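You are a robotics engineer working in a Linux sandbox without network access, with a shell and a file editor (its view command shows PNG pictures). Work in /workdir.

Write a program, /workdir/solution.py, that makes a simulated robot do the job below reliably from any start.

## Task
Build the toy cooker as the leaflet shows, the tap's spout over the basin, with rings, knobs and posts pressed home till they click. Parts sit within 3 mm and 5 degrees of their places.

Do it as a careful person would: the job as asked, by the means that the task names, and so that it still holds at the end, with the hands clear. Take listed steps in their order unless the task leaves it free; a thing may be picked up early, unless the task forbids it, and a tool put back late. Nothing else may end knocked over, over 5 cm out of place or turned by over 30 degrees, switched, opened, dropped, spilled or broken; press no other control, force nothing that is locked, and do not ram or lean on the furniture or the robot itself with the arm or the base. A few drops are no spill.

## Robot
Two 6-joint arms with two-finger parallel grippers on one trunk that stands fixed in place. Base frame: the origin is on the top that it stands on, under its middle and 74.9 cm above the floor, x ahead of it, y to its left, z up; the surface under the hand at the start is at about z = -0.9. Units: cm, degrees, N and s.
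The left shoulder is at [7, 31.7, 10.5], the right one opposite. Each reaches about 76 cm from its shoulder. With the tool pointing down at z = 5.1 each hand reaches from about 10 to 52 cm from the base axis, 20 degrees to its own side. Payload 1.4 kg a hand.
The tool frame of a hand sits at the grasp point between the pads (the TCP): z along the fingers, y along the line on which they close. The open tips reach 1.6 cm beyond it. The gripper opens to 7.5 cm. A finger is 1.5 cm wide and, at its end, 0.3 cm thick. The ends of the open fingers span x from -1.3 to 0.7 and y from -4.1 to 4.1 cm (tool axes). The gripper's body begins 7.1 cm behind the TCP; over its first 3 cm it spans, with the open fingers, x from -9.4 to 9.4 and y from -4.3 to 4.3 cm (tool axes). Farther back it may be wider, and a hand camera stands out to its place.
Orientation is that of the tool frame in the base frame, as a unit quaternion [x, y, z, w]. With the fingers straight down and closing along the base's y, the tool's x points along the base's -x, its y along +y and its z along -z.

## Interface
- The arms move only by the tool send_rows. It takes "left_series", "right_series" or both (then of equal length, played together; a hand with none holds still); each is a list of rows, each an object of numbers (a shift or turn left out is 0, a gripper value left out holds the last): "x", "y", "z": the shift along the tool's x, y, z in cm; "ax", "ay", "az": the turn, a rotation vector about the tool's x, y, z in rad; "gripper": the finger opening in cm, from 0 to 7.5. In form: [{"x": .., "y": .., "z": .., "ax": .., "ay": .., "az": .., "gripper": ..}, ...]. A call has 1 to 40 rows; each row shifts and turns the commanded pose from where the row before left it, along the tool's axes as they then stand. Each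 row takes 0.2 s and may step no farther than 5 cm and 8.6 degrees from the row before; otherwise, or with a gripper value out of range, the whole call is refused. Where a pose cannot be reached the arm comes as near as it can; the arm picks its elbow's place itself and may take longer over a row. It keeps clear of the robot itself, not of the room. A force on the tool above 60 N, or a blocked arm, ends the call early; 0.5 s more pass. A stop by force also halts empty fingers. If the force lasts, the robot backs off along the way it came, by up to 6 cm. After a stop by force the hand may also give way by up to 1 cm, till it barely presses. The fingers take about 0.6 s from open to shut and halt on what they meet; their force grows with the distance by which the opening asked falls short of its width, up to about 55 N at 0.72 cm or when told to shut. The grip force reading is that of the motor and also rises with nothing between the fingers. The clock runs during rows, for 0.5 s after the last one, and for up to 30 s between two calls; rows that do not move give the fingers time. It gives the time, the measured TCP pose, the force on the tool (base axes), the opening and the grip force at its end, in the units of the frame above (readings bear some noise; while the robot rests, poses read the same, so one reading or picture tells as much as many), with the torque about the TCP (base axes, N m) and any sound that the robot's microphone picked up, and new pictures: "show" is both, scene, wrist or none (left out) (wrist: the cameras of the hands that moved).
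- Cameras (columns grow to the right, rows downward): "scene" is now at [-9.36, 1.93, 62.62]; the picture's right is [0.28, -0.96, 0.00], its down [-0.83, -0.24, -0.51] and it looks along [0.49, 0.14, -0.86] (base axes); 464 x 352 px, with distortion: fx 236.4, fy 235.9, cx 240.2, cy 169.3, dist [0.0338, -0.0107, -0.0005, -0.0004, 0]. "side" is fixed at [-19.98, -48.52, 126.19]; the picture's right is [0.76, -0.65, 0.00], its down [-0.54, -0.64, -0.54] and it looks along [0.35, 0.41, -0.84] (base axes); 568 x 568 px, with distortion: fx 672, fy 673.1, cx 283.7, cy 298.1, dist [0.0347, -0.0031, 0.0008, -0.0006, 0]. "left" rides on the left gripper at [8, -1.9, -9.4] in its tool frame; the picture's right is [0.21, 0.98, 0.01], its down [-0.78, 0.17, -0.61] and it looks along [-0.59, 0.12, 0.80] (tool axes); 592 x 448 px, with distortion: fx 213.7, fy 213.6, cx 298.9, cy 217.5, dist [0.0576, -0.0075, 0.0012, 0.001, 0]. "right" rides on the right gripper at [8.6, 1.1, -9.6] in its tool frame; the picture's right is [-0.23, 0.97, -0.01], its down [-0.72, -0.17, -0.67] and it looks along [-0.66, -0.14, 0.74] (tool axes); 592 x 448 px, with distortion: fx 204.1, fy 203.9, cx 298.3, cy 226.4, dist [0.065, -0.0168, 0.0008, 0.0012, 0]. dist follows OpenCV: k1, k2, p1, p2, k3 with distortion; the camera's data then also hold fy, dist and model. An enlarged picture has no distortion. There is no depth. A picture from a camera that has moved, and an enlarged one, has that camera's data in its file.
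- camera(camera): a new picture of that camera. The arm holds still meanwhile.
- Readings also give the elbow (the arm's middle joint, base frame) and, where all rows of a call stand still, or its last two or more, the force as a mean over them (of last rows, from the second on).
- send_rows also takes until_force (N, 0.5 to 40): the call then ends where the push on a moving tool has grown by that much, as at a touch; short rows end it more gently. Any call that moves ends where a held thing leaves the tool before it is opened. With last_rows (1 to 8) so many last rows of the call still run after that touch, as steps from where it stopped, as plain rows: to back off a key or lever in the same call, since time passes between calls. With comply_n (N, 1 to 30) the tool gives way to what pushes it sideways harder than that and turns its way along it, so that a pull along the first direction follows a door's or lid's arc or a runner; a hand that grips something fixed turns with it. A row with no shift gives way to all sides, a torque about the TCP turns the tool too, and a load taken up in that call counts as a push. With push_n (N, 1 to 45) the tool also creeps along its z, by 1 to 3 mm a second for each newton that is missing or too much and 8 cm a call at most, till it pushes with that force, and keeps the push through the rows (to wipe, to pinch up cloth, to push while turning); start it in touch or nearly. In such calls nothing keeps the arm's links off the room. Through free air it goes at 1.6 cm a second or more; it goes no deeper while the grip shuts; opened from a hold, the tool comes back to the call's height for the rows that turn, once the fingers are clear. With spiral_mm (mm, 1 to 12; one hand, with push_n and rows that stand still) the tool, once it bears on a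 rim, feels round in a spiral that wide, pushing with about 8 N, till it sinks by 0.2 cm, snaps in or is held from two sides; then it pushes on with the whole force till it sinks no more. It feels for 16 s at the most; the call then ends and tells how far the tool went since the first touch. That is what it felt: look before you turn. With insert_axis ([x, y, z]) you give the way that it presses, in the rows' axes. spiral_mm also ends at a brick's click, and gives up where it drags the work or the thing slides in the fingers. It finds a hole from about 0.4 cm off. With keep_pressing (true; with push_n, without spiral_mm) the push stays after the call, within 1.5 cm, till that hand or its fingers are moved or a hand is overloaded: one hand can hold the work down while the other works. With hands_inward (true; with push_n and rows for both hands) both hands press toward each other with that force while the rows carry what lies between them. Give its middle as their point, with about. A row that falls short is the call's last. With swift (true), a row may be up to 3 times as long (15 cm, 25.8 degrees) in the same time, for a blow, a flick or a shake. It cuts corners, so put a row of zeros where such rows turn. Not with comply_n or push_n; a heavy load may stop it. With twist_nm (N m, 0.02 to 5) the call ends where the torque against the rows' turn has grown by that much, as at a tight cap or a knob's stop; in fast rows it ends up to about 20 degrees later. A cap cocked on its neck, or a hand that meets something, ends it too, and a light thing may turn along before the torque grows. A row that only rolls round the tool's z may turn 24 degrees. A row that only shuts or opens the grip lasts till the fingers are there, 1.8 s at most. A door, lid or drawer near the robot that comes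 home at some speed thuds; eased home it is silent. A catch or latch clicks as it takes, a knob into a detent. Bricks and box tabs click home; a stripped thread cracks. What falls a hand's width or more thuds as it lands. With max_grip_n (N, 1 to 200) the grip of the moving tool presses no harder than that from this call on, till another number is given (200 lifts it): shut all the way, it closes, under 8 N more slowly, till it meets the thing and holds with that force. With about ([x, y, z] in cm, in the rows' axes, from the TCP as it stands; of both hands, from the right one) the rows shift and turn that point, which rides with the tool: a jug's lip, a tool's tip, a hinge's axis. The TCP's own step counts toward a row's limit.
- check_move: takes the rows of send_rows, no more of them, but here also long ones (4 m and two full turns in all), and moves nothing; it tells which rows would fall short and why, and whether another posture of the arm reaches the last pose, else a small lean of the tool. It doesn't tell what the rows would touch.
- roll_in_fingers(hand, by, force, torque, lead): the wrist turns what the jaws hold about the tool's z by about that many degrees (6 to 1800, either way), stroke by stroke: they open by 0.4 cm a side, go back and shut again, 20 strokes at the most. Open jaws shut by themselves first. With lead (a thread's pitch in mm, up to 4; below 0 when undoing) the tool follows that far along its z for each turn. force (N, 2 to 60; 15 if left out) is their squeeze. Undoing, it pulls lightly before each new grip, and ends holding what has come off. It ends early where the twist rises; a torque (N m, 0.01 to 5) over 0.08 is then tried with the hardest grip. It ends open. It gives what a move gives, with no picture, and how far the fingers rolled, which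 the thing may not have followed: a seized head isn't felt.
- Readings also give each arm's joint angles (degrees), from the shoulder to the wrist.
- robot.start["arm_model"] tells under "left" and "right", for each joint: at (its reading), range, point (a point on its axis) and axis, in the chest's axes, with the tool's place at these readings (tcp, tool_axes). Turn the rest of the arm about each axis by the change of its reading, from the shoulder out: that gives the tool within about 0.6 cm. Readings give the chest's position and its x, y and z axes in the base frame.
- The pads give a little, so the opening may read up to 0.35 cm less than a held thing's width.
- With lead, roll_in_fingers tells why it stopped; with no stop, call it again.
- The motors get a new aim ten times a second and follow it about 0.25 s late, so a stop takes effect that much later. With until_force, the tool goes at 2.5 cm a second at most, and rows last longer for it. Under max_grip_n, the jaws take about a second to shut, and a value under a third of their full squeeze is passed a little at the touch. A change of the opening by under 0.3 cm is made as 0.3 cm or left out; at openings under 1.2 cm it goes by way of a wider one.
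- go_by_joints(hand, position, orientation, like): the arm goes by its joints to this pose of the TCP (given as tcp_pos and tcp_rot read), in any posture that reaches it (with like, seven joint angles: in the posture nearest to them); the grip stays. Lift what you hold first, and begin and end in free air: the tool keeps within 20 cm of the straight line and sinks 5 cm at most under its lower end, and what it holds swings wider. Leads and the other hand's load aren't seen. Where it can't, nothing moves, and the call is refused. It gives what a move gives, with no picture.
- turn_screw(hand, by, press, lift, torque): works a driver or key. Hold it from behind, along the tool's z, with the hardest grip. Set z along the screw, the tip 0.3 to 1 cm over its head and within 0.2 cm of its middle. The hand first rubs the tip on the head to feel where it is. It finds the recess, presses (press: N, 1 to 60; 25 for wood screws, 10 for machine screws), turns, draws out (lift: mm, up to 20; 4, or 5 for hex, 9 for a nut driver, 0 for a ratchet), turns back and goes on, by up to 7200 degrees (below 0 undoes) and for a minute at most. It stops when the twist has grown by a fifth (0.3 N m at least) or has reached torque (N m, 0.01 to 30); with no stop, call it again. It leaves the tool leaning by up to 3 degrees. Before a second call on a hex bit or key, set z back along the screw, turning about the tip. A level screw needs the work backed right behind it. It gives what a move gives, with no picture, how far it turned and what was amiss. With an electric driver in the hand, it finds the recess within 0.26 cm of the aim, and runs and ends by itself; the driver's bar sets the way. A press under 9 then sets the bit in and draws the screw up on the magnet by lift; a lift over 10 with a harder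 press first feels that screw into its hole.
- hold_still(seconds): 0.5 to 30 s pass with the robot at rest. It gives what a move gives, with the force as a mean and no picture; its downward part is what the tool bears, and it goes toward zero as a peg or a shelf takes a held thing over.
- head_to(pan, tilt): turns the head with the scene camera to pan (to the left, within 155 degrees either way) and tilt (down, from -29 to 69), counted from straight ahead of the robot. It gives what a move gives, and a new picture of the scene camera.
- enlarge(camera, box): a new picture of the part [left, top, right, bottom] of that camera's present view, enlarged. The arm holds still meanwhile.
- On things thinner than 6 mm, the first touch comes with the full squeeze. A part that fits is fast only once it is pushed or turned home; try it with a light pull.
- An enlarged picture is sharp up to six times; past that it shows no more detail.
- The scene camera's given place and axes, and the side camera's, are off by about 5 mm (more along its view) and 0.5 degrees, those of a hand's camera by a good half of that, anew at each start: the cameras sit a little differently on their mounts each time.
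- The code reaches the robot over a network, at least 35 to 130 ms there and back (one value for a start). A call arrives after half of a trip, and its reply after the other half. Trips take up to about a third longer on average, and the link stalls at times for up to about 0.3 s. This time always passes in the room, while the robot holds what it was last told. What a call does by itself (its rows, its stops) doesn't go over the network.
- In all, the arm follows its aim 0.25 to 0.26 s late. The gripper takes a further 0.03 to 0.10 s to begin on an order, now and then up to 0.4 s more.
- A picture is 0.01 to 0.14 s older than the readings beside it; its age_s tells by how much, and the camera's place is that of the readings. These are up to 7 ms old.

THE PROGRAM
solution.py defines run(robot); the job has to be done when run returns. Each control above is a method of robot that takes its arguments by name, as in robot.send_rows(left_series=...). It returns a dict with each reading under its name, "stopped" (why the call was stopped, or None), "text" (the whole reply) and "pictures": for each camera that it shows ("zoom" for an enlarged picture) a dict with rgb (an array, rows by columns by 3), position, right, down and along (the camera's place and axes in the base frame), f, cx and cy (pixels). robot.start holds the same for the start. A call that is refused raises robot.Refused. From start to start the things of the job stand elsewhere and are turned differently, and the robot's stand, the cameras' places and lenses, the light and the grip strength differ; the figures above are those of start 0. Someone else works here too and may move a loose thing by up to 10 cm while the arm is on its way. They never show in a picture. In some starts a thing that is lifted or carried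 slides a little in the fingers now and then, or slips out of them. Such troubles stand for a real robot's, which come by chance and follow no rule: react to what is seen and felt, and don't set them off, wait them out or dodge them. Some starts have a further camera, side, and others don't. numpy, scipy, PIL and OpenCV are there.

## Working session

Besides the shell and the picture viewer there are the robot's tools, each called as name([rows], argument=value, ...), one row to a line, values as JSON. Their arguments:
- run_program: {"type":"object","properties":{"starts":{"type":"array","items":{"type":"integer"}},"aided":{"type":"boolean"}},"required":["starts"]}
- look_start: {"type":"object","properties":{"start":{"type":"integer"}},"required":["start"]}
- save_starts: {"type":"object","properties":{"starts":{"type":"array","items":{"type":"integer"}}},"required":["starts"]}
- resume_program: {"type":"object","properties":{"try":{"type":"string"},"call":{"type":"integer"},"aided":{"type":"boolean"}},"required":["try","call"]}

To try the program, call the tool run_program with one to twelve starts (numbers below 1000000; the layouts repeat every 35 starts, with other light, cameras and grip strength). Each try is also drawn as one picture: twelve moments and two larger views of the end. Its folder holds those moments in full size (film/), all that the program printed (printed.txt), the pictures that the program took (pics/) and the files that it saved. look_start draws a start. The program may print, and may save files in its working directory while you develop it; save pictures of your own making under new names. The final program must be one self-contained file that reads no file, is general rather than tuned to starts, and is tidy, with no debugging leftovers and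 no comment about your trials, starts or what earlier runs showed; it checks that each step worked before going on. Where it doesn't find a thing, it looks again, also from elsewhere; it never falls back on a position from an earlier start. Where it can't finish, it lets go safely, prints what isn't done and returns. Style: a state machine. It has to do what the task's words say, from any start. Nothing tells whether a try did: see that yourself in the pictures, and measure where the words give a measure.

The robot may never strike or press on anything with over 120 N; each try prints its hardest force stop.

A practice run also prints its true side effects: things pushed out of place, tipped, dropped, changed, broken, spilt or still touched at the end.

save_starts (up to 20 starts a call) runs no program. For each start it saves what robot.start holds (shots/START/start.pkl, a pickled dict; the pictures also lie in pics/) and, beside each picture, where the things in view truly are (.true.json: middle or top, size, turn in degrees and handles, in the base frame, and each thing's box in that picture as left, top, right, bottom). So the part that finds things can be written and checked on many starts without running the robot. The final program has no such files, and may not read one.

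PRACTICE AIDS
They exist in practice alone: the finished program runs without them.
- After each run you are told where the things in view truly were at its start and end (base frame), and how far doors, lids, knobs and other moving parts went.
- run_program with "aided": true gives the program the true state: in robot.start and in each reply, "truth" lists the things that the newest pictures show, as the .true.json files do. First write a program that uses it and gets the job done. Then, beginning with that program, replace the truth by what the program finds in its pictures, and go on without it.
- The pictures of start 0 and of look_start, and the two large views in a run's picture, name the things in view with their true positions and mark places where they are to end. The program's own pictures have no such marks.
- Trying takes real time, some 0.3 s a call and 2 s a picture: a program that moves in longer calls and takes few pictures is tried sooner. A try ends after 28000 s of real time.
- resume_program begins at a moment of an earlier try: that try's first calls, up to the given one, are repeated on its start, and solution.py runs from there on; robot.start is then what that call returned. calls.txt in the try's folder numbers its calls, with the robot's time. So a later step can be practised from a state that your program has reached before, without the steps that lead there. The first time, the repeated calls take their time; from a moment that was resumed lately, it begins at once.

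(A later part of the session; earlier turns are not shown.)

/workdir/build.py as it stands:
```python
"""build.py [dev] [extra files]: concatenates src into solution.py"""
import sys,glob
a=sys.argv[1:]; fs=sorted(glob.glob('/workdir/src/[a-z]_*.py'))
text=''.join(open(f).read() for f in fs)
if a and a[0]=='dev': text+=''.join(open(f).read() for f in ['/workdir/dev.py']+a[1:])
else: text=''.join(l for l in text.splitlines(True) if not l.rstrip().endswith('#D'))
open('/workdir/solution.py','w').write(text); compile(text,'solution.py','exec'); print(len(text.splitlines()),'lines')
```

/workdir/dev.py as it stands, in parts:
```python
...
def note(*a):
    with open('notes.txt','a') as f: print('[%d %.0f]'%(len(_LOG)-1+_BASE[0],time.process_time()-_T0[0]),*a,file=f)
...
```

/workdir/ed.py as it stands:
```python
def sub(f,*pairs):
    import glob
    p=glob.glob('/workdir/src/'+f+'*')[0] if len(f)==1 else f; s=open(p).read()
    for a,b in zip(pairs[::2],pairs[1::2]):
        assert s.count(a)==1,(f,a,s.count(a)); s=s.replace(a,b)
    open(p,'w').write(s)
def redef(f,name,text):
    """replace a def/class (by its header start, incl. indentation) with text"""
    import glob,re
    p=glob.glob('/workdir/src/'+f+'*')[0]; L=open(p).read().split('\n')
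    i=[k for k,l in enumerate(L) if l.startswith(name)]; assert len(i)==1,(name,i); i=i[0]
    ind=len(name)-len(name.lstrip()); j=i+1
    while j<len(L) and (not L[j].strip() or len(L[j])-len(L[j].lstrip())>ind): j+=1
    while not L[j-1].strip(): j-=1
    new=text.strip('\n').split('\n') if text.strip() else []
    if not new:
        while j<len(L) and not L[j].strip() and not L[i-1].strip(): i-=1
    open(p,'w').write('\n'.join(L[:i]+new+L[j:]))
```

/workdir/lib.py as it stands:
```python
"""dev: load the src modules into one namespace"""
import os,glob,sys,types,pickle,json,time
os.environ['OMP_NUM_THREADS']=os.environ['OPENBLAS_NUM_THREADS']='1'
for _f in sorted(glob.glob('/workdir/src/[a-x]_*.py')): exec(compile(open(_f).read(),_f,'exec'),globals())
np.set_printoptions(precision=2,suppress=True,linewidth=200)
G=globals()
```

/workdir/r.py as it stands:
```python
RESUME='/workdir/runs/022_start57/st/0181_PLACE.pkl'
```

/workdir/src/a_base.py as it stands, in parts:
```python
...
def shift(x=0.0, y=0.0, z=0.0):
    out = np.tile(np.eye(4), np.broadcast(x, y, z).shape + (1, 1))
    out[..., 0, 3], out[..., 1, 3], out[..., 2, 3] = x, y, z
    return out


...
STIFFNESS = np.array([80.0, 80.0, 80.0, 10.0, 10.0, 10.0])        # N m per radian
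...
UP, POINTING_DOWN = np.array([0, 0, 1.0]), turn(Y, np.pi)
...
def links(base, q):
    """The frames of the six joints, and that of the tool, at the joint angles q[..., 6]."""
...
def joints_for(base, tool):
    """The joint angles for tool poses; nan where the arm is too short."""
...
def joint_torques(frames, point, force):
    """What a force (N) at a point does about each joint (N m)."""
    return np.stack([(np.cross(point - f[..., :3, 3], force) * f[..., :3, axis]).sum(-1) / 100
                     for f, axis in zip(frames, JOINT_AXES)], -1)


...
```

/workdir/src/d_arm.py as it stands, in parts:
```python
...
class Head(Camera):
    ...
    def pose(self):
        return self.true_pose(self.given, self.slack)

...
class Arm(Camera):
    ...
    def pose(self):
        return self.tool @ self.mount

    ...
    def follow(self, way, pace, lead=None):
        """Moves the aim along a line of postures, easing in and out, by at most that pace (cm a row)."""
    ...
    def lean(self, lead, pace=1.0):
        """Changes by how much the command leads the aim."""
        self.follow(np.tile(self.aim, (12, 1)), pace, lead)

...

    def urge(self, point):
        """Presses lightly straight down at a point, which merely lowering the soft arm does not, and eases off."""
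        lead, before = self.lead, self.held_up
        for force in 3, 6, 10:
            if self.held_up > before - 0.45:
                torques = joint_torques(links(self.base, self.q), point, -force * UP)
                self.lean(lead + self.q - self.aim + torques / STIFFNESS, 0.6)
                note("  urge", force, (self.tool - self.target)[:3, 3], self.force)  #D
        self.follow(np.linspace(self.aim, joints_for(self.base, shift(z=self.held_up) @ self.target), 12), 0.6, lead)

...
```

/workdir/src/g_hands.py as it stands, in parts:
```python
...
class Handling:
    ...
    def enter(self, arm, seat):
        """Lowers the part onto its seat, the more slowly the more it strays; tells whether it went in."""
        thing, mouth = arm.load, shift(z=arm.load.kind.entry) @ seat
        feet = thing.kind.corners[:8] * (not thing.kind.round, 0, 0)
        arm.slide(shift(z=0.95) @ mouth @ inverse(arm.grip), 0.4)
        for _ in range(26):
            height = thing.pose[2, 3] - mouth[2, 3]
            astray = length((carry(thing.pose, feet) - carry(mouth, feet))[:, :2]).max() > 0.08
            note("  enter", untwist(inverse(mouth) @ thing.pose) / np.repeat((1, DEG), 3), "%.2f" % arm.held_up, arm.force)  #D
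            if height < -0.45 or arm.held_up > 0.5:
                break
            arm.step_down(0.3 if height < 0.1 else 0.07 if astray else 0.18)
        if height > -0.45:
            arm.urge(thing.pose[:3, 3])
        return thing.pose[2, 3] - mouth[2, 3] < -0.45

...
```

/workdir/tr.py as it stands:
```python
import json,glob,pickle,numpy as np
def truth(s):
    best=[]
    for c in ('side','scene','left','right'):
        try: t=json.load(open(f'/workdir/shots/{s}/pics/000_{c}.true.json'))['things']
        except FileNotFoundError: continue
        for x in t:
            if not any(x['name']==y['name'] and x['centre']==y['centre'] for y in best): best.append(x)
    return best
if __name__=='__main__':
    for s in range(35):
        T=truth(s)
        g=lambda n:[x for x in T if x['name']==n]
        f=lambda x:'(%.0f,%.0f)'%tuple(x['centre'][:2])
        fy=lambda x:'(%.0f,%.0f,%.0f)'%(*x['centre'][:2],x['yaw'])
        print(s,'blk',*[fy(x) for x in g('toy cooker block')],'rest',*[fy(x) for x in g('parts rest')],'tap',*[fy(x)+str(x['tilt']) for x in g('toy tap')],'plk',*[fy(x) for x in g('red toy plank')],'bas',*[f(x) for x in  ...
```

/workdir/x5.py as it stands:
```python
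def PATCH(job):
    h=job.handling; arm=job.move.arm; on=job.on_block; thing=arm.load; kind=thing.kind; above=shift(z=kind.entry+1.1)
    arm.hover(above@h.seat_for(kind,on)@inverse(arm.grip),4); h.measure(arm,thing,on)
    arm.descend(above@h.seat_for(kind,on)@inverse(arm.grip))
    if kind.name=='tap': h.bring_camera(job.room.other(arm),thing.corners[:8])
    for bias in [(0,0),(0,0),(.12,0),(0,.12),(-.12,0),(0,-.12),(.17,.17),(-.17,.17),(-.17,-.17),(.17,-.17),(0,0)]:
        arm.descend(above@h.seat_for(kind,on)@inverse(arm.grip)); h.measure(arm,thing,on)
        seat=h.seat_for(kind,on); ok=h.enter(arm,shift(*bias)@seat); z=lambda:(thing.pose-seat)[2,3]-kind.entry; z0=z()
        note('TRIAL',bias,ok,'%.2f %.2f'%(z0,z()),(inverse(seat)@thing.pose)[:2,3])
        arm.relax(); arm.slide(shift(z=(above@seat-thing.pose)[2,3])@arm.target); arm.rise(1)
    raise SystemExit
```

View /workdir/runs/024_start57/film.png

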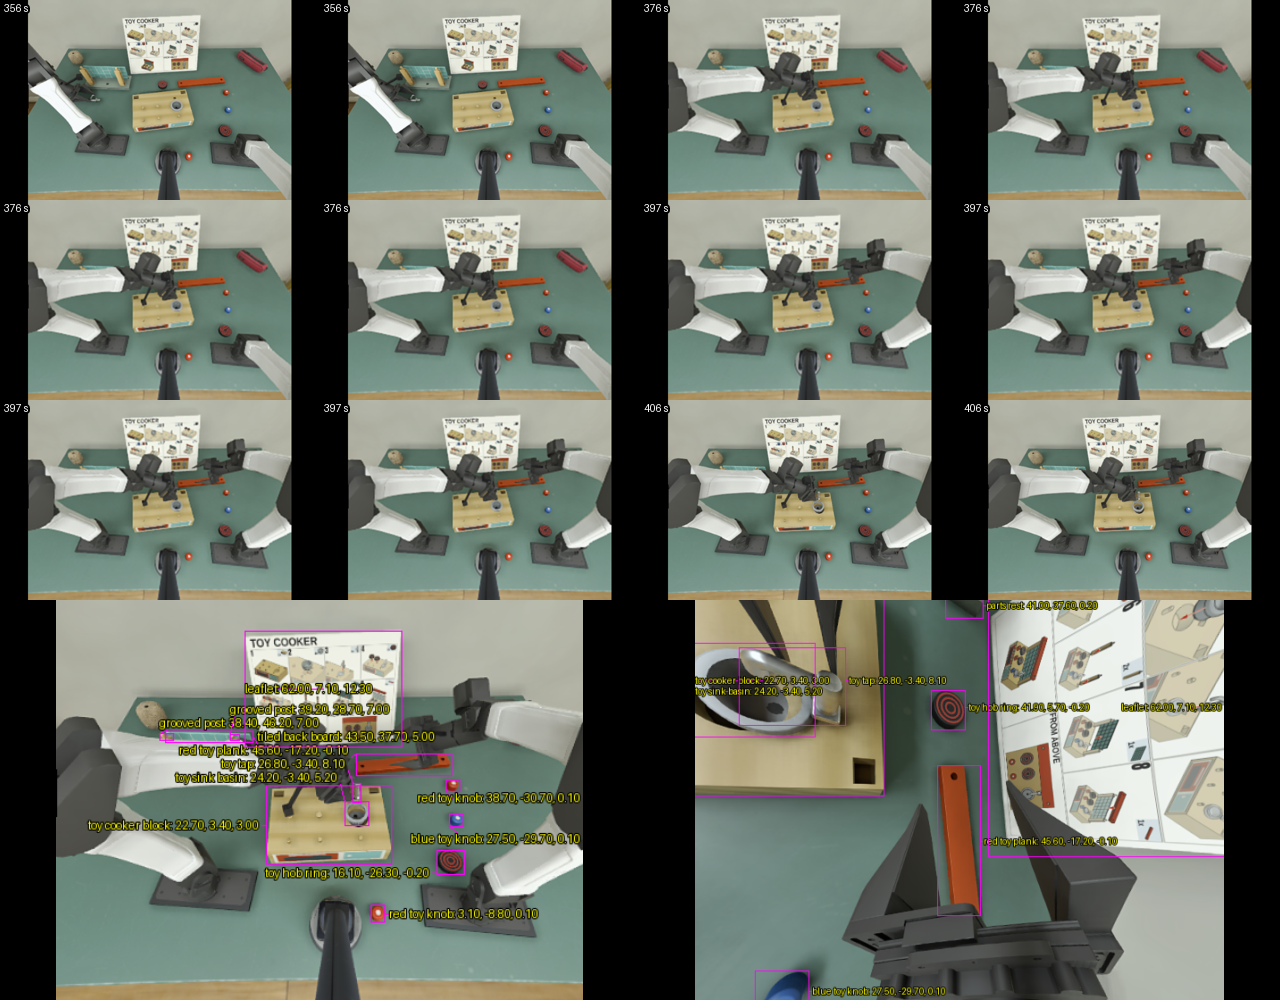

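```bash
cd /workdir && grep -n "def joint_torques" -A8 src/a_base.py && grep -n "STIFFNESS =" src/*.py && ./py <<'E'
from ed import *
redef('d','    def urge','''    def urge(self, point, depth):
        """Presses lightly straight down at a point, which merely lowering the soft arm does not, to sink that deep."""
        lead, goal = self.lead, self.held_up - depth
        for overdrive in 0.9, 1.4, 1.9, 2.4:
            if self.held_up > goal:
                torques = joint_torques(links(self.base, self.q), point, -UP)
                give = torques / STIFFNESS
                self.lean(lead + self.q - self.aim + overdrive * give / (100 * give @ torques), 0.6)
                note("  urge", overdrive, "%.1f N" % (overdrive / (100 * give @ torques)), (self.tool - self.target)[:3, 3], self.force)  #D
        self.follow(np.linspace(self.aim, joints_for(self.base, shift(z=self.held_up) @ self.target), 12), 0.6, lead)
''')
sub('g','arm.urge(thing.pose[:3, 3])','arm.urge(thing.pose[:3, 3], height + 0.5)')
E
sed -i 's/^    arm.hover(above@h.seat_for/    arm.set_jaws(0,35 if kind.name=="tap" else kind.squeeze); arm.hover(above@h.seat_for/' x5.py; cat x5.py | head -4; python3 build.py dev r.py x5.py; ls runs/022_start86/st; grep -n "CHOSE\|TROUBLE" runs/022_start86/notes.txt
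```

```text
159:def joint_torques(frames, point, force):
160-    """What a force (N) at a point does about each joint (N m)."""
161-    return np.stack([(np.cross(point - f[..., :3, 3], force) * f[..., :3, axis]).sum(-1) / 100
162-                     for f, axis in zip(frames, JOINT_AXES)], -1)
163-
164-
165-def own_weight(q):
166-    """The torques of the arm's weight about its joints."""
167-    frames, total = links(np.eye(4), q), 0
src/a_base.py:115:STIFFNESS = np.array([80.0, 80.0, 80.0, 10.0, 10.0, 10.0])        # N m per radian
def PATCH(job):
    h=job.handling; arm=job.move.arm; on=job.on_block; thing=arm.load; kind=thing.kind; above=shift(z=kind.entry+1.1)
    arm.set_jaws(0,35 if kind.name=="tap" else kind.squeeze); arm.hover(above@h.seat_for(kind,on)@inverse(arm.grip),4); h.measure(arm,thing,on)
    arm.descend(above@h.seat_for(kind,on)@inverse(arm.grip))
2671 lines
0000_PARK.pkl
0008_ORIENT.pkl
0016_CALIBRATE.pkl
0067_SURVEY.pkl
0083_ARRANGE.pkl
0083_CHOOSE.pkl
0083_REVIEW.pkl
0083_TAKE.pkl
0094_PLACE.pkl
0154_CHECK.pkl
0158_SURVEY.pkl
0168_REVIEW.pkl
0169_ARRANGE.pkl
0169_CHOOSE.pkl
0169_TAKE.pkl
0180_PLACE.pkl
0210_CHECK.pkl
0214_SURVEY.pkl
0224_REVIEW.pkl
0225_ARRANGE.pkl
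0225_CHOOSE.pkl
0225_TAKE.pkl
0239_PLACE.pkl
0267_CHECK.pkl
0271_SURVEY.pkl
0278_REVIEW.pkl
0279_ARRANGE.pkl
0279_CHOOSE.pkl
0279_TAKE.pkl
0293_PLACE.pkl
0322_CHECK.pkl
0326_SURVEY.pkl
0333_REVIEW.pkl
0334_ARRANGE.pkl
0334_CHOOSE.pkl
0334_TAKE.pkl
0345_PLACE.pkl
0374_CHECK.pkl
0378_SURVEY.pkl
0384_REVIEW.pkl
0385_ARRANGE.pkl
0385_CHOOSE.pkl
0385_TAKE.pkl
0399_PLACE.pkl
0564_RECOVER.pkl
0569_SURVEY.pkl
0573_ARRANGE.pkl
0573_CHOOSE.pkl
0573_PLACE.pkl
0573_REVIEW.pkl
0671_CHECK.pkl
0675_SURVEY.pkl
0680_REVIEW.pkl
0681_ARRANGE.pkl
0681_CHOOSE.pkl
0681_TAKE.pkl
0692_PLACE.pkl
0723_CHECK.pkl
0727_SURVEY.pkl
0731_REVIEW.pkl
0732_ARRANGE.pkl
0732_CHOOSE.pkl
0732_TAKE.pkl
0750_PLACE.pkl
0779_CHECK.pkl
0782_SURVEY.pkl
0786_REVIEW.pkl
0787_ARRANGE.pkl
0787_CHOOSE.pkl
0787_TAKE.pkl
0807_PLACE.pkl
0837_CHECK.pkl
0840_SURVEY.pkl
0844_REVIEW.pkl
0845_ARRANGE.pkl
0845_CHOOSE.pkl
0845_TAKE.pkl
0865_PLACE.pkl
0901_CHECK.pkl
0904_PRESS.pkl
0921_CHECK.pkl
0924_SURVEY.pkl
0928_REVIEW.pkl
0929_ARRANGE.pkl
0929_CHOOSE.pkl
0929_TAKE.pkl
0944_PLACE.pkl
0953_SURVEY.pkl
0957_REVIEW.pkl
0958_ARRANGE.pkl
0958_CHOOSE.pkl
0958_TAKE.pkl
0973_PLACE.pkl
1005_CHECK.pkl
1008_SURVEY.pkl
1012_REVIEW.pkl
1013_CHECK.pkl
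1016_SURVEY.pkl
1017_REVIEW.pkl
1018_ARRANGE.pkl
1018_CHOOSE.pkl
58:[83 35] CHOSE basin 1.6 left 2 home tilt 16
113:[169 43] CHOSE tap 9.3 left 7 home tilt 58
146:[225 48] CHOSE ring 2.4 left 1 home tilt 8
185:[279 51] CHOSE ring 2.1 left 0 home tilt 0
227:[334 54] CHOSE red knob 2.0 right 1 home tilt 8
266:[385 57] CHOSE red knob 4.6 right 5 home tilt 40
392:[564 66] TROUBLE the red knob does not go in
482:[681 73] CHOSE blue knob 2.7 right 2 home tilt 16
519:[732 76] CHOSE post 1.5 left 7 home tilt 20
557:[787 81] CHOSE post 0.9 left 6 home tilt 20
595:[845 85] CHOSE board 1.0 left 161 home tilt 27
644:[929 93] CHOSE plank 7.3 right 80 table tilt 0
658:[958 94] CHOSE plank 1.7 left 92 home tilt 24
```

resume_program(try="022_start57", call=181, aided=true)

```text
start 57: the program ran to its end; ended at 675 s after 272 calls; force stops 0; side effects: tc tap is still touched; picture: runs/025_start57/film.png
truly, at the start (base frame, cm): toy cooker block middle [23.5, 4.6, 3.0], turned -78.0 degrees; toy sink basin middle [54.7, -22.4, 0.4], turned -128.0 degrees; toy tap middle [41.6, 16.9, -0.1], turned -157.0 degrees; tiled back board middle [43.5, 37.7, 5.0], turned 92.0 degrees; red toy plank middle [45.6, -17.2, -0.1], turned -79.0 degrees; toy hob ring middle [16.1, -26.3, -0.2], turned -11.0 degrees; toy hob ring middle [41.9, 5.7, -0.2], turned -89.0 degrees; red toy knob middle [38.7, -30.7, 0.1], turned 68.0 degrees; red toy knob middle [3.1, -8.8, 0.1], turned -13.0 degrees; blue toy knob middle [27.5, -29.7, 0.1], turned 68.0 degrees; grooved post middle [38.4, 46.2, 7.0], turned 92.0 degrees; grooved post middle [39.2, 28.7, 7.0], turned 92.0 degrees; parts rest middle [41.0, 37.6, 0.2], turned -88.0 degrees; leaflet middle [62.0, 7.1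, 12.3], turned -81.0 degrees; pencil case middle [63.7, -50.0, 2.1], turned -144.0 degrees; ball of twine middle [57.7, 63.4, 2.5], turned -16.0 degrees
truly, at the end (base frame, cm): toy cooker block middle [23.5, 4.6, 3.0], turned -78.0 degrees; toy sink basin middle [24.4, -2.7, 5.2], turned -71.0 degrees; toy tap middle [27.3, -1.6, 10.7], turned -78.0 degrees; tiled back board middle [43.5, 37.7, 5.0], turned 92.0 degrees; red toy plank middle [45.6, -17.2, -0.1], turned -79.0 degrees; toy hob ring middle [16.1, -26.3, -0.2], turned -11.0 degrees; toy hob ring middle [41.9, 5.7, -0.2], turned -89.0 degrees; red toy knob middle [38.7, -30.7, 0.1], turned 68.0 degrees; red toy knob middle [3.1, -8.8, 0.1], turned -13.0 degrees; blue toy knob middle [27.5, -29.7, 0.1], turned 68.0 degrees; grooved post middle [38.4, 46.2, 7.0], turned 92.0 degrees; grooved post middle [39.2, 28.7, 7.0], turned 92.0 degrees; leaflet middle [62.0, 7.1, 12.3], turned -81.0 degrees; parts rest middle [41.0, 37.6, 0.2], turned -88.0 degrees
```

```bash
cd /workdir; grep "urge\|TRIAL\|STOPP\|Trouble" runs/025_start57/notes.txt | cut -c1-150
```

```text
[208 2]   urge 0.9 1.2 N [-0.04 -0.02  0.54] [-0.1 -1.2 -0.7]
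[209 2]   urge 1.4 1.9 N [-0.04  0.04  0.46] [-1.9 -1.1  0.6]
[210 2]   urge 1.9 2.6 N [-0.05  0.05  0.41] [ 0.8 -3.2  0.5]
[211 2]   urge 2.4 3.3 N [-0.04  0.07  0.34] [ 1.5 -1.9 -0.5]
[212 2] TRIAL (0, 0) True -0.54 -0.54 [ 0.01 -0.01]
[232 3] TRIAL (0, 0) True -0.71 -0.71 [ 0.05 -0.04]
[252 4]   urge 0.9 1.3 N [-0.09  0.03  0.35] [-1.8  1.2 -2.2]
[253 4]   urge 1.4 2.0 N [-0.08  0.02  0.13] [ 0.8 -2.9  0.8]
[254 4] TRIAL (0.12, 0) True -0.59 -0.59 [0.02 0.12]
[275 5] TRIAL (0, 0.12) True -0.61 -0.61 [-0.04  0.02]
[301 6]   urge 0.9 1.3 N [0.04 0.02 0.5 ] [ 0.   0.1 -0.3]
[302 6]   urge 1.4 2.0 N [0.1  0.02 0.41] [ 1.7 -2.9  1.1]
[303 6]   urge 1.9 2.7 N [0.11 0.02 0.28] [ 0.6 -0.7  0.4]
[304 6]   urge 2.4 3.4 N [0.1  0.04 0.04] [ 1.3 -1.7  0.1]
[305 6] TRIAL (-0.12, 0) True -0.71 -0.71 [-0.01  0.02]
[325 7]   urge 0.9 1.3 N [-0.01  0.03  0.37] [ 0.5 -1.9 -1.2]
[326 7]   urge 1.4 2.0 N [-0.01  0.03  0.19] [-0.2 -1.1 -0.1]
[327 7] TRIAL (0, -0.12) True -0.71 -0.71 [0.06 0.01]
[348 7]   urge 0.9 1.3 N [-0.19 -0.12  0.4 ] [0.8 0.  0.2]
[349 7]   urge 1.4 2.0 N [-0.2  -0.11  0.32] [ 0.7 -0.7  1.4]
[350 7]   urge 1.9 2.7 N [-0.19 -0.11  0.16] [-0.5 -0.1 -0.3]
[351 7]   urge 2.4 3.4 N [-0.18 -0.11 -0.01] [ 0.7 -1.2  1. ]
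[352 7] TRIAL (0.17, 0.17) True -0.64 -0.64 [-0.03  0.03]
[376 8]   urge 0.9 1.3 N [ 0.11 -0.1   0.6 ] [ 0.4 -0.6  1.3]
[377 8]   urge 1.4 2.0 N [ 0.09 -0.12  0.61] [ 1.3 -2.   0.1]
[378 8]   urge 1.9 2.7 N [ 0.1  -0.14  0.49] [ 0.2 -0.8  0.6]
[379 8]   urge 2.4 3.4 N [ 0.11 -0.13  0.41] [ 2.  -2.4  1.6]
[380 8] TRIAL (-0.17, 0.17) False -0.34 -0.34 [-0.   -0.02]
[402 9]   urge 0.9 1.3 N [0.07 0.12 0.61] [ 1.2 -0.4 -0.9]
[403 9]   urge 1.4 2.0 N [0.1  0.08 0.5 ] [ 0.5 -1.6  0.3]
[404 9]   urge 1.9 2.7 N [0.13 0.1  0.3 ] [-0.1 -0.1 -0.1]
[405 9] TRIAL (-0.17, -0.17) True -0.60 -0.60 [ 0.04 -0.01]
[425 10]   urge 0.9 1.3 N [-0.15  0.15  0.46] [ 0.1 -1.1 -0.7]
[426 10]   urge 1.4 2.0 N [-0.16  0.15  0.32] [ 0.2 -0.8  0.8]
[427 10]   urge 1.9 2.7 N [-0.19  0.14  0.15] [ 1.3 -0.5 -0.4]
[428 10] TRIAL (0.17, -0.17) True -0.73 -0.73 [ 0.11 -0.01]
[449 11] TRIAL (0, 0) True -0.62 -0.62 [ 0.04 -0.02]
```

```bash
cd /workdir && ./py <<'E'
from ed import *
sub('d','for overdrive in 0.9, 1.4, 1.9, 2.4:','for overdrive in 1.0, 1.6, 2.2, 2.8:')
E
echo "RESUME='/workdir/runs/022_start86/st/0399_PLACE.pkl'" > r.py; python3 build.py dev r.py x5.py
```

```text
2671 lines
```

resume_program(try="022_start86", call=399, aided=true)

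```text
start 86: the program ran to its end; ended at 869 s after 248 calls; force stops 0; side effects: tc knob0 is still touched; picture: runs/026_start86/film.png
truly, at the start (base frame, cm): toy cooker block middle [30.9, 11.8, 3.6], turned -2.0 degrees; toy sink basin middle [23.2, -15.9, 1.0], turned 134.0 degrees; toy tap middle [58.8, 28.4, 0.6], turned -57.0 degrees; tiled back board middle [41.4, 39.4, 5.5], turned 58.0 degrees; red toy plank middle [32.4, -39.5, 0.5], turned -106.0 degrees; toy hob ring middle [13.8, -8.3, 0.5], turned 37.0 degrees; toy hob ring middle [35.7, -6.4, 0.5], turned 163.0 degrees; red toy knob middle [46.3, -22.7, 0.7], turned -85.0 degrees; red toy knob middle [25.7, -29.5, 0.7], turned -165.0 degrees; blue toy knob middle [32.9, -21.2, 0.7], turned -107.0 degrees; grooved post middle [42.1, 49.1, 7.5], turned 58.0 degrees; grooved post middle [32.9, 34.7, 7.5], turned 61.0 degrees; parts rest middle [39.4, 40.7, 0.8], turned -122.0 degrees; leaflet middle [55.0, 0.1, 12.0], turned -107.0 degrees; pencil case middle [57.2, -59.5, 2.8], turned -92.0 degrees
truly, at the end (base frame, cm): toy cooker block middle [30.9, 11.8, 3.6], turned -2.0 degrees; toy sink basin middle [37.9, 11.1, 5.7], turned 177.0 degrees; toy tap middle [38.0, 14.3, 7.9], turned -2.0 degrees; tiled back board middle [41.4, 39.4, 5.5], turned 58.0 degrees; red toy plank middle [32.4, -39.5, 0.5], turned -106.0 degrees; toy hob ring middle [28.9, 12.2, 7.0], turned 81.0 degrees; toy hob ring middle [22.0, 12.4, 7.0], turned -169.0 degrees; red toy knob middle [28.7, 5.8, 9.9], turned -86.0 degrees; red toy knob middle [21.9, 6.0, 7.3], turned -93.0 degrees; blue toy knob middle [32.9, -21.2, 0.7], turned -107.0 degrees; grooved post middle [42.1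, 49.1, 7.5], turned 58.0 degrees; grooved post middle [32.9, 34.7, 7.5], turned 61.0 degrees; leaflet middle [55.0, 0.1, 12.0], turned -107.0 degrees; parts rest middle [39.4, 40.7, 0.8], turned -122.0 degrees
```

```bash
cd /workdir; grep "urge\|TRIAL\|STOPP\|Trouble\|HEARD" runs/026_start86/notes.txt | cut -c1-150
```

```text
[423 2]   urge 1.0 1.8 N [-0.1  -0.12  0.32] [-0.3  0.1 -0.8]
[424 2] TRIAL (0, 0) True -0.54 -0.54 [-0.13  0.  ]
[445 3]   urge 1.0 1.8 N [-0.05 -0.18  0.23] [-1.6 -0.6 -1.5]
[446 3] TRIAL (0, 0) True -0.84 -0.84 [-0.16 -0.01]
[465 4]   urge 1.0 1.8 N [-0.2  -0.24  0.52] [-0.7 -0.4  0.5]
[466 4]   urge 1.6 2.8 N [-0.19 -0.25  0.41] [-0.1  0.4  2.1]
[467 4]   urge 2.2 3.9 N [-0.18 -0.25 -0.23] [2.1 3.6 0.6]
[468 4] TRIAL (0.12, 0) True -1.10 -1.10 [-0.12 -0.09]
[487 5]   urge 1.0 1.8 N [-0.14 -0.26  0.54] [-0.3 -0.3  1.4]
[488 5]   urge 1.6 2.8 N [-0.22 -0.28  0.1 ] [2.8 3.5 1.7]
[489 5] TRIAL (0, 0.12) True -0.87 -0.87 [-0.15  0.12]
[511 6]   urge 1.0 1.8 N [ 0.01 -0.18  0.49] [-0.1  0.1 -1.3]
[512 6] TRIAL (-0.12, 0) True -0.65 -0.65 [-0.11 -0.  ]
[532 7]   urge 1.0 1.8 N [-0.02 -0.08  0.35] [-0.5  0.2  0.5]
[533 7]   urge 1.6 2.9 N [-0.05 -0.09 -0.05] [ 0.1  0.5 -0.2]
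[534 7] TRIAL (0, -0.12) True -1.05 -1.05 [-0.13 -0.09]
[553 8]   urge 1.0 1.8 N [0.06 0.22 0.66] [0.5 0.6 1.2]
[554 8]   urge 1.6 2.8 N [0.06 0.21 0.63] [-0.3  0.6  3.5]
[555 8]   urge 2.2 3.9 N [0.05 0.21 0.61] [-0.5 -0.4  4.5]
[556 8]   urge 2.8 5.0 N [0.09 0.16 0.61] [-0.9 -1.9  6. ]
[557 8] TRIAL (0.17, 0.17) False 0.01 0.01 [0.51 0.  ]
[576 9]   urge 1.0 1.7 N [0.05 0.27 0.5 ] [-1.1  0.5  1.7]
[577 9]   urge 1.6 2.8 N [0.09 0.27 0.48] [-0.8 -0.8  2.7]
[578 9]   urge 2.2 3.8 N [0.07 0.23 0.47] [1.3 1.8 7.7]
[579 9]   urge 2.8 4.8 N [0.07 0.21 0.44] [-0.3 -0.1  6.2]
[580 9] TRIAL (-0.17, 0.17) False -0.04 -0.04 [0.24 0.32]
[601 10] TRIAL (-0.17, -0.17) True -0.69 -0.69 [-0.14  0.05]
[621 11]   urge 1.0 1.8 N [-0.19  0.01  0.45] [-0.9 -1.8  1.2]
[622 11]   urge 1.6 2.8 N [-0.21 -0.04  0.1 ] [-0.8 -1.7 -0.6]
[623 11] TRIAL (0.17, -0.17) True -0.78 -0.78 [-0.14 -0.08]
[642 12]   urge 1.0 1.8 N [-0.03 -0.19  0.17] [ 0.7 -1.  -0.3]
[643 12] TRIAL (0, 0) True -0.80 -0.80 [-0.16 -0.02]
```

```bash
cd /workdir && cp -r src src_026 && grep -n "SEATED\|TROUBLE\|CHOSE\|STATE\|  push\|review" runs/022_start57/notes.txt | head -40 | cut -c1-160; cat tplan.py; cat ttapplan.py
```

```text
61:[84 35] CHOSE basin 1.8 right 2 home tilt 16
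89:[130 39] SEATED basin 0.04 -0.02 0.2 False
92:[135 39]   review basin 0.70 0.00
95:[135 42] CHOSE tap 13.9 left 1 table tilt 108
104:[166 43]   review basin 0.69 0.70
107:[166 45] CHOSE tap 7.5 left 7 home tilt 58
209:[334 54] SEATED tap 0.03 -0.08 1.0 False
212:[342 54]   review tap 0.45 0.00
213:[342 54]   review basin 0.18 0.70
217:[347 56] SEATED basin 0.31 1.03 19.4 False
219:[358 56]   push 6 [-0.2 -0.6  4.8] [0.01, -0.03, -0.02] 0 1.3
220:[359 56]   push 12 [-0.6 -0.9 11.1] [0.14, 0.03, -0.01] 0 3.8
223:[366 56] SEATED basin 0.31 0.97 16.1 False
225:[378 57]   push 6 [ 0.1 -0.2  6.8] [0.01, -0.05, -0.04] 0 2.0
226:[379 57]   push 12 [-2.1  1.1 11.8] [0.0, -0.01, -0.01] 0 3.2
229:[385 57] SEATED basin 0.25 0.92 14.1 False
230:[385 57] TROUBLE the basin does not sit right
236:[395 58] CHOSE basin 2.5 right 2 home tilt 16
404:[630 67] TROUBLE the basin does not go in
527:[802 74] TROUBLE the block is not where it was
671:[1006 82] TROUBLE the basin does not go in
807:[1211 89] TROUBLE the basin does not go in
937:[1410 97] TROUBLE the basin does not go in
1053:[1594 104] TROUBLE the basin does not go in
1183:[1793 112] TROUBLE the basin does not go in
from lib import *
from tr import truth
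def world(s):
    Tt=truth(s); g=lambda n:[x for x in Tt if x['name']==n]
    b=g('toy cooker block')[0]; sc=b['size'][0]/27; z0=b['foot_top_z'][0]; K=make_kinds(sc); room=Room(); room.table=z0
    def at(t,kind,lie=0,dz=0,dy=0): return shift(*t['centre'][:2],z0+dz)@turn(Z,(t['yaw']+dy)*DEG)
    names={'toy cooker block':'block','parts rest':'rest','toy sink basin':'basin','toy tap':'tap','toy hob ring':'ring','red toy knob':'red knob','blue toy knob':'blue knob','grooved post':'post','tiled back board':'board','red toy plank':'plank'}
    H=np.zeros(room.CELLS[:2]); P=grid(np.arange(room.CELLS[0]),np.arange(room.CELLS[1]),[0])+room.CORNER
    for t in Tt:
        if t['name'] in names:
            k=K[names[t['name']]]; M=at(t,k)
            if k.name in('post','board'): room.things.append(Thing(k,shift(z=.6*sc)@M,'rest'))
            else: room.things.append(Thing(k,M@k.lies[(2 if s==8 else s%2) if k.name=='tap' else 0]))
        elif t['name']=='leaflet': room.things.append(Thing(make_leaflet(t['size'][0]/42),at(t,0)))
        else:
            l=carry(inverse(at(t,0)),P); H[((abs(l[:,0])<t['size'][0]/2)&(abs(l[:,1])<t['size'][1]/2)).reshape(H.shape)]=t['size'][2]+3
    room.set_clutter(H)
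    R=types.SimpleNamespace(start=pickle.load(open(f"/workdir/shots/{s}/start.pkl","rb"))); room.arms=[Arm(R,room,h) for h in ARM_BASES]
    for a in room.arms: a.read_q=a.aim=STOWED
    return room,K,sc
if __name__=='__main__':
  for s in (map(int,sys.argv[1:]) if sys.argv[1:] else range(35)):
    t0=time.time(); room,K,sc=world(s); pl=Planner(room); blk=[t for t in room.things if t.kind.name=='block'][0]; out=[]
    c0=pl.building_cost(blk,blk.pose,STEPS); P=pl.better_stand(blk,STEPS); pre='%3.0f'%c0
    if P is not None:
        c,arm,g,aside=pl.drag(blk,P); pre+='>%2.0f %s(%3.0f,%3.0f,%3.0f)%s'%(pl.building_cost(blk,P,STEPS,aside),arm.side[0],*(P-blk.pose)[:2,3],np.degrees(heading(inverse(blk.pose)@P)),''.join(t.kind.name[:2] for t in aside))
        for t in aside:
            c,m=pl.way_aside(t,[Thing(blk.kind,p) for p in blend(blk.pose,P,np.linspace(0,1,4))])
            if np.isfinite(c): t.pose=m.target.pose
            else: pre+='!'
        blk.pose=P
    t1=time.time()-t0; B=blk.pose
    for i,(name,p) in enumerate(STEPS):
        loose,goals=pl.open_step(STEPS[i:]); goal=goals[0]; t,r=allot(loose,goals,pl.route)
        if np.isfinite(r[0]): m=r[1]; out.append('%s%s%.0f/%d'%(m.arm.side[0].upper(),{'home':'','table':'t','socket':'s'}[m.target.place],r[0],np.degrees(np.arccos(-K[name].grasps[m.grasp][2,2]))))
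        else: out.append('**'+name[:5])
        t.pose=goal.pose; t.place='home'
    print('%2d %-28s'%(s,pre),' '.join('%-5s'%o for o in out),'%.0f/%.0fs'%(t1,time.time()-t0),flush=True)
from tplan import *
import tplan
for s in list(map(int,sys.argv[2:])) or range(35):
    lie=int(sys.argv[1]); t0=time.time(); room,K,sc=world(s); pl=Planner(room); blk=room.block; tap=room.named('tap')[0]
    if s!=8: tap.pose=tap.pose@inverse(tap.kind.lies[s%2])@tap.kind.lies[lie]
    pre='(%.0f,%.0f)'%tuple(tap.middle[:2]); P=pl.better_stand(blk,STEPS)
    if P is not None:
        c,arm,g,aside=pl.drag(blk,P); pre+=' slid '+''.join(t.kind.name[:2] for t in aside)
        for t in aside:
            c,m=pl.way_aside(t,[Thing(blk.kind,p) for p in blend(blk.pose,P,np.linspace(0,1,4))])
            if np.isfinite(c): t.pose=m.target.pose
            else: pre+='!'
        blk.pose=P
    b=room.named('basin')[0]; b.pose=seat(b.kind,blk.pose,STEPS[0][1]).pose; b.place='home'; out=[]
    for k in range(6):
        c,m=pl.route(tap,seat(tap.kind,blk.pose,STEPS[1][1]))
        if not np.isfinite(c):
            out.append('**** start %d'%np.isfinite(pl.taking(tap).costs).sum()); t1=time.time(); p=pl.nudging(tap)
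            if not p: break
            d=(p[2]-p[1])[:3,3]; out.append('push %s %s %.0fs'%(p[0].side,d[:2],time.time()-t1)); tap.pose=shift(*.7*d)@tap.pose; continue
        out.append('%s%d>%s %.0f'%(m.arm.side[0].upper(),m.grasp,m.target.place[0],c)); tap.pose,tap.place=m.target[:2]
        if tap.place=='home': break
    print(s,pre,' '.join(out),'%.0fs'%(time.time()-t0),flush=True)
```

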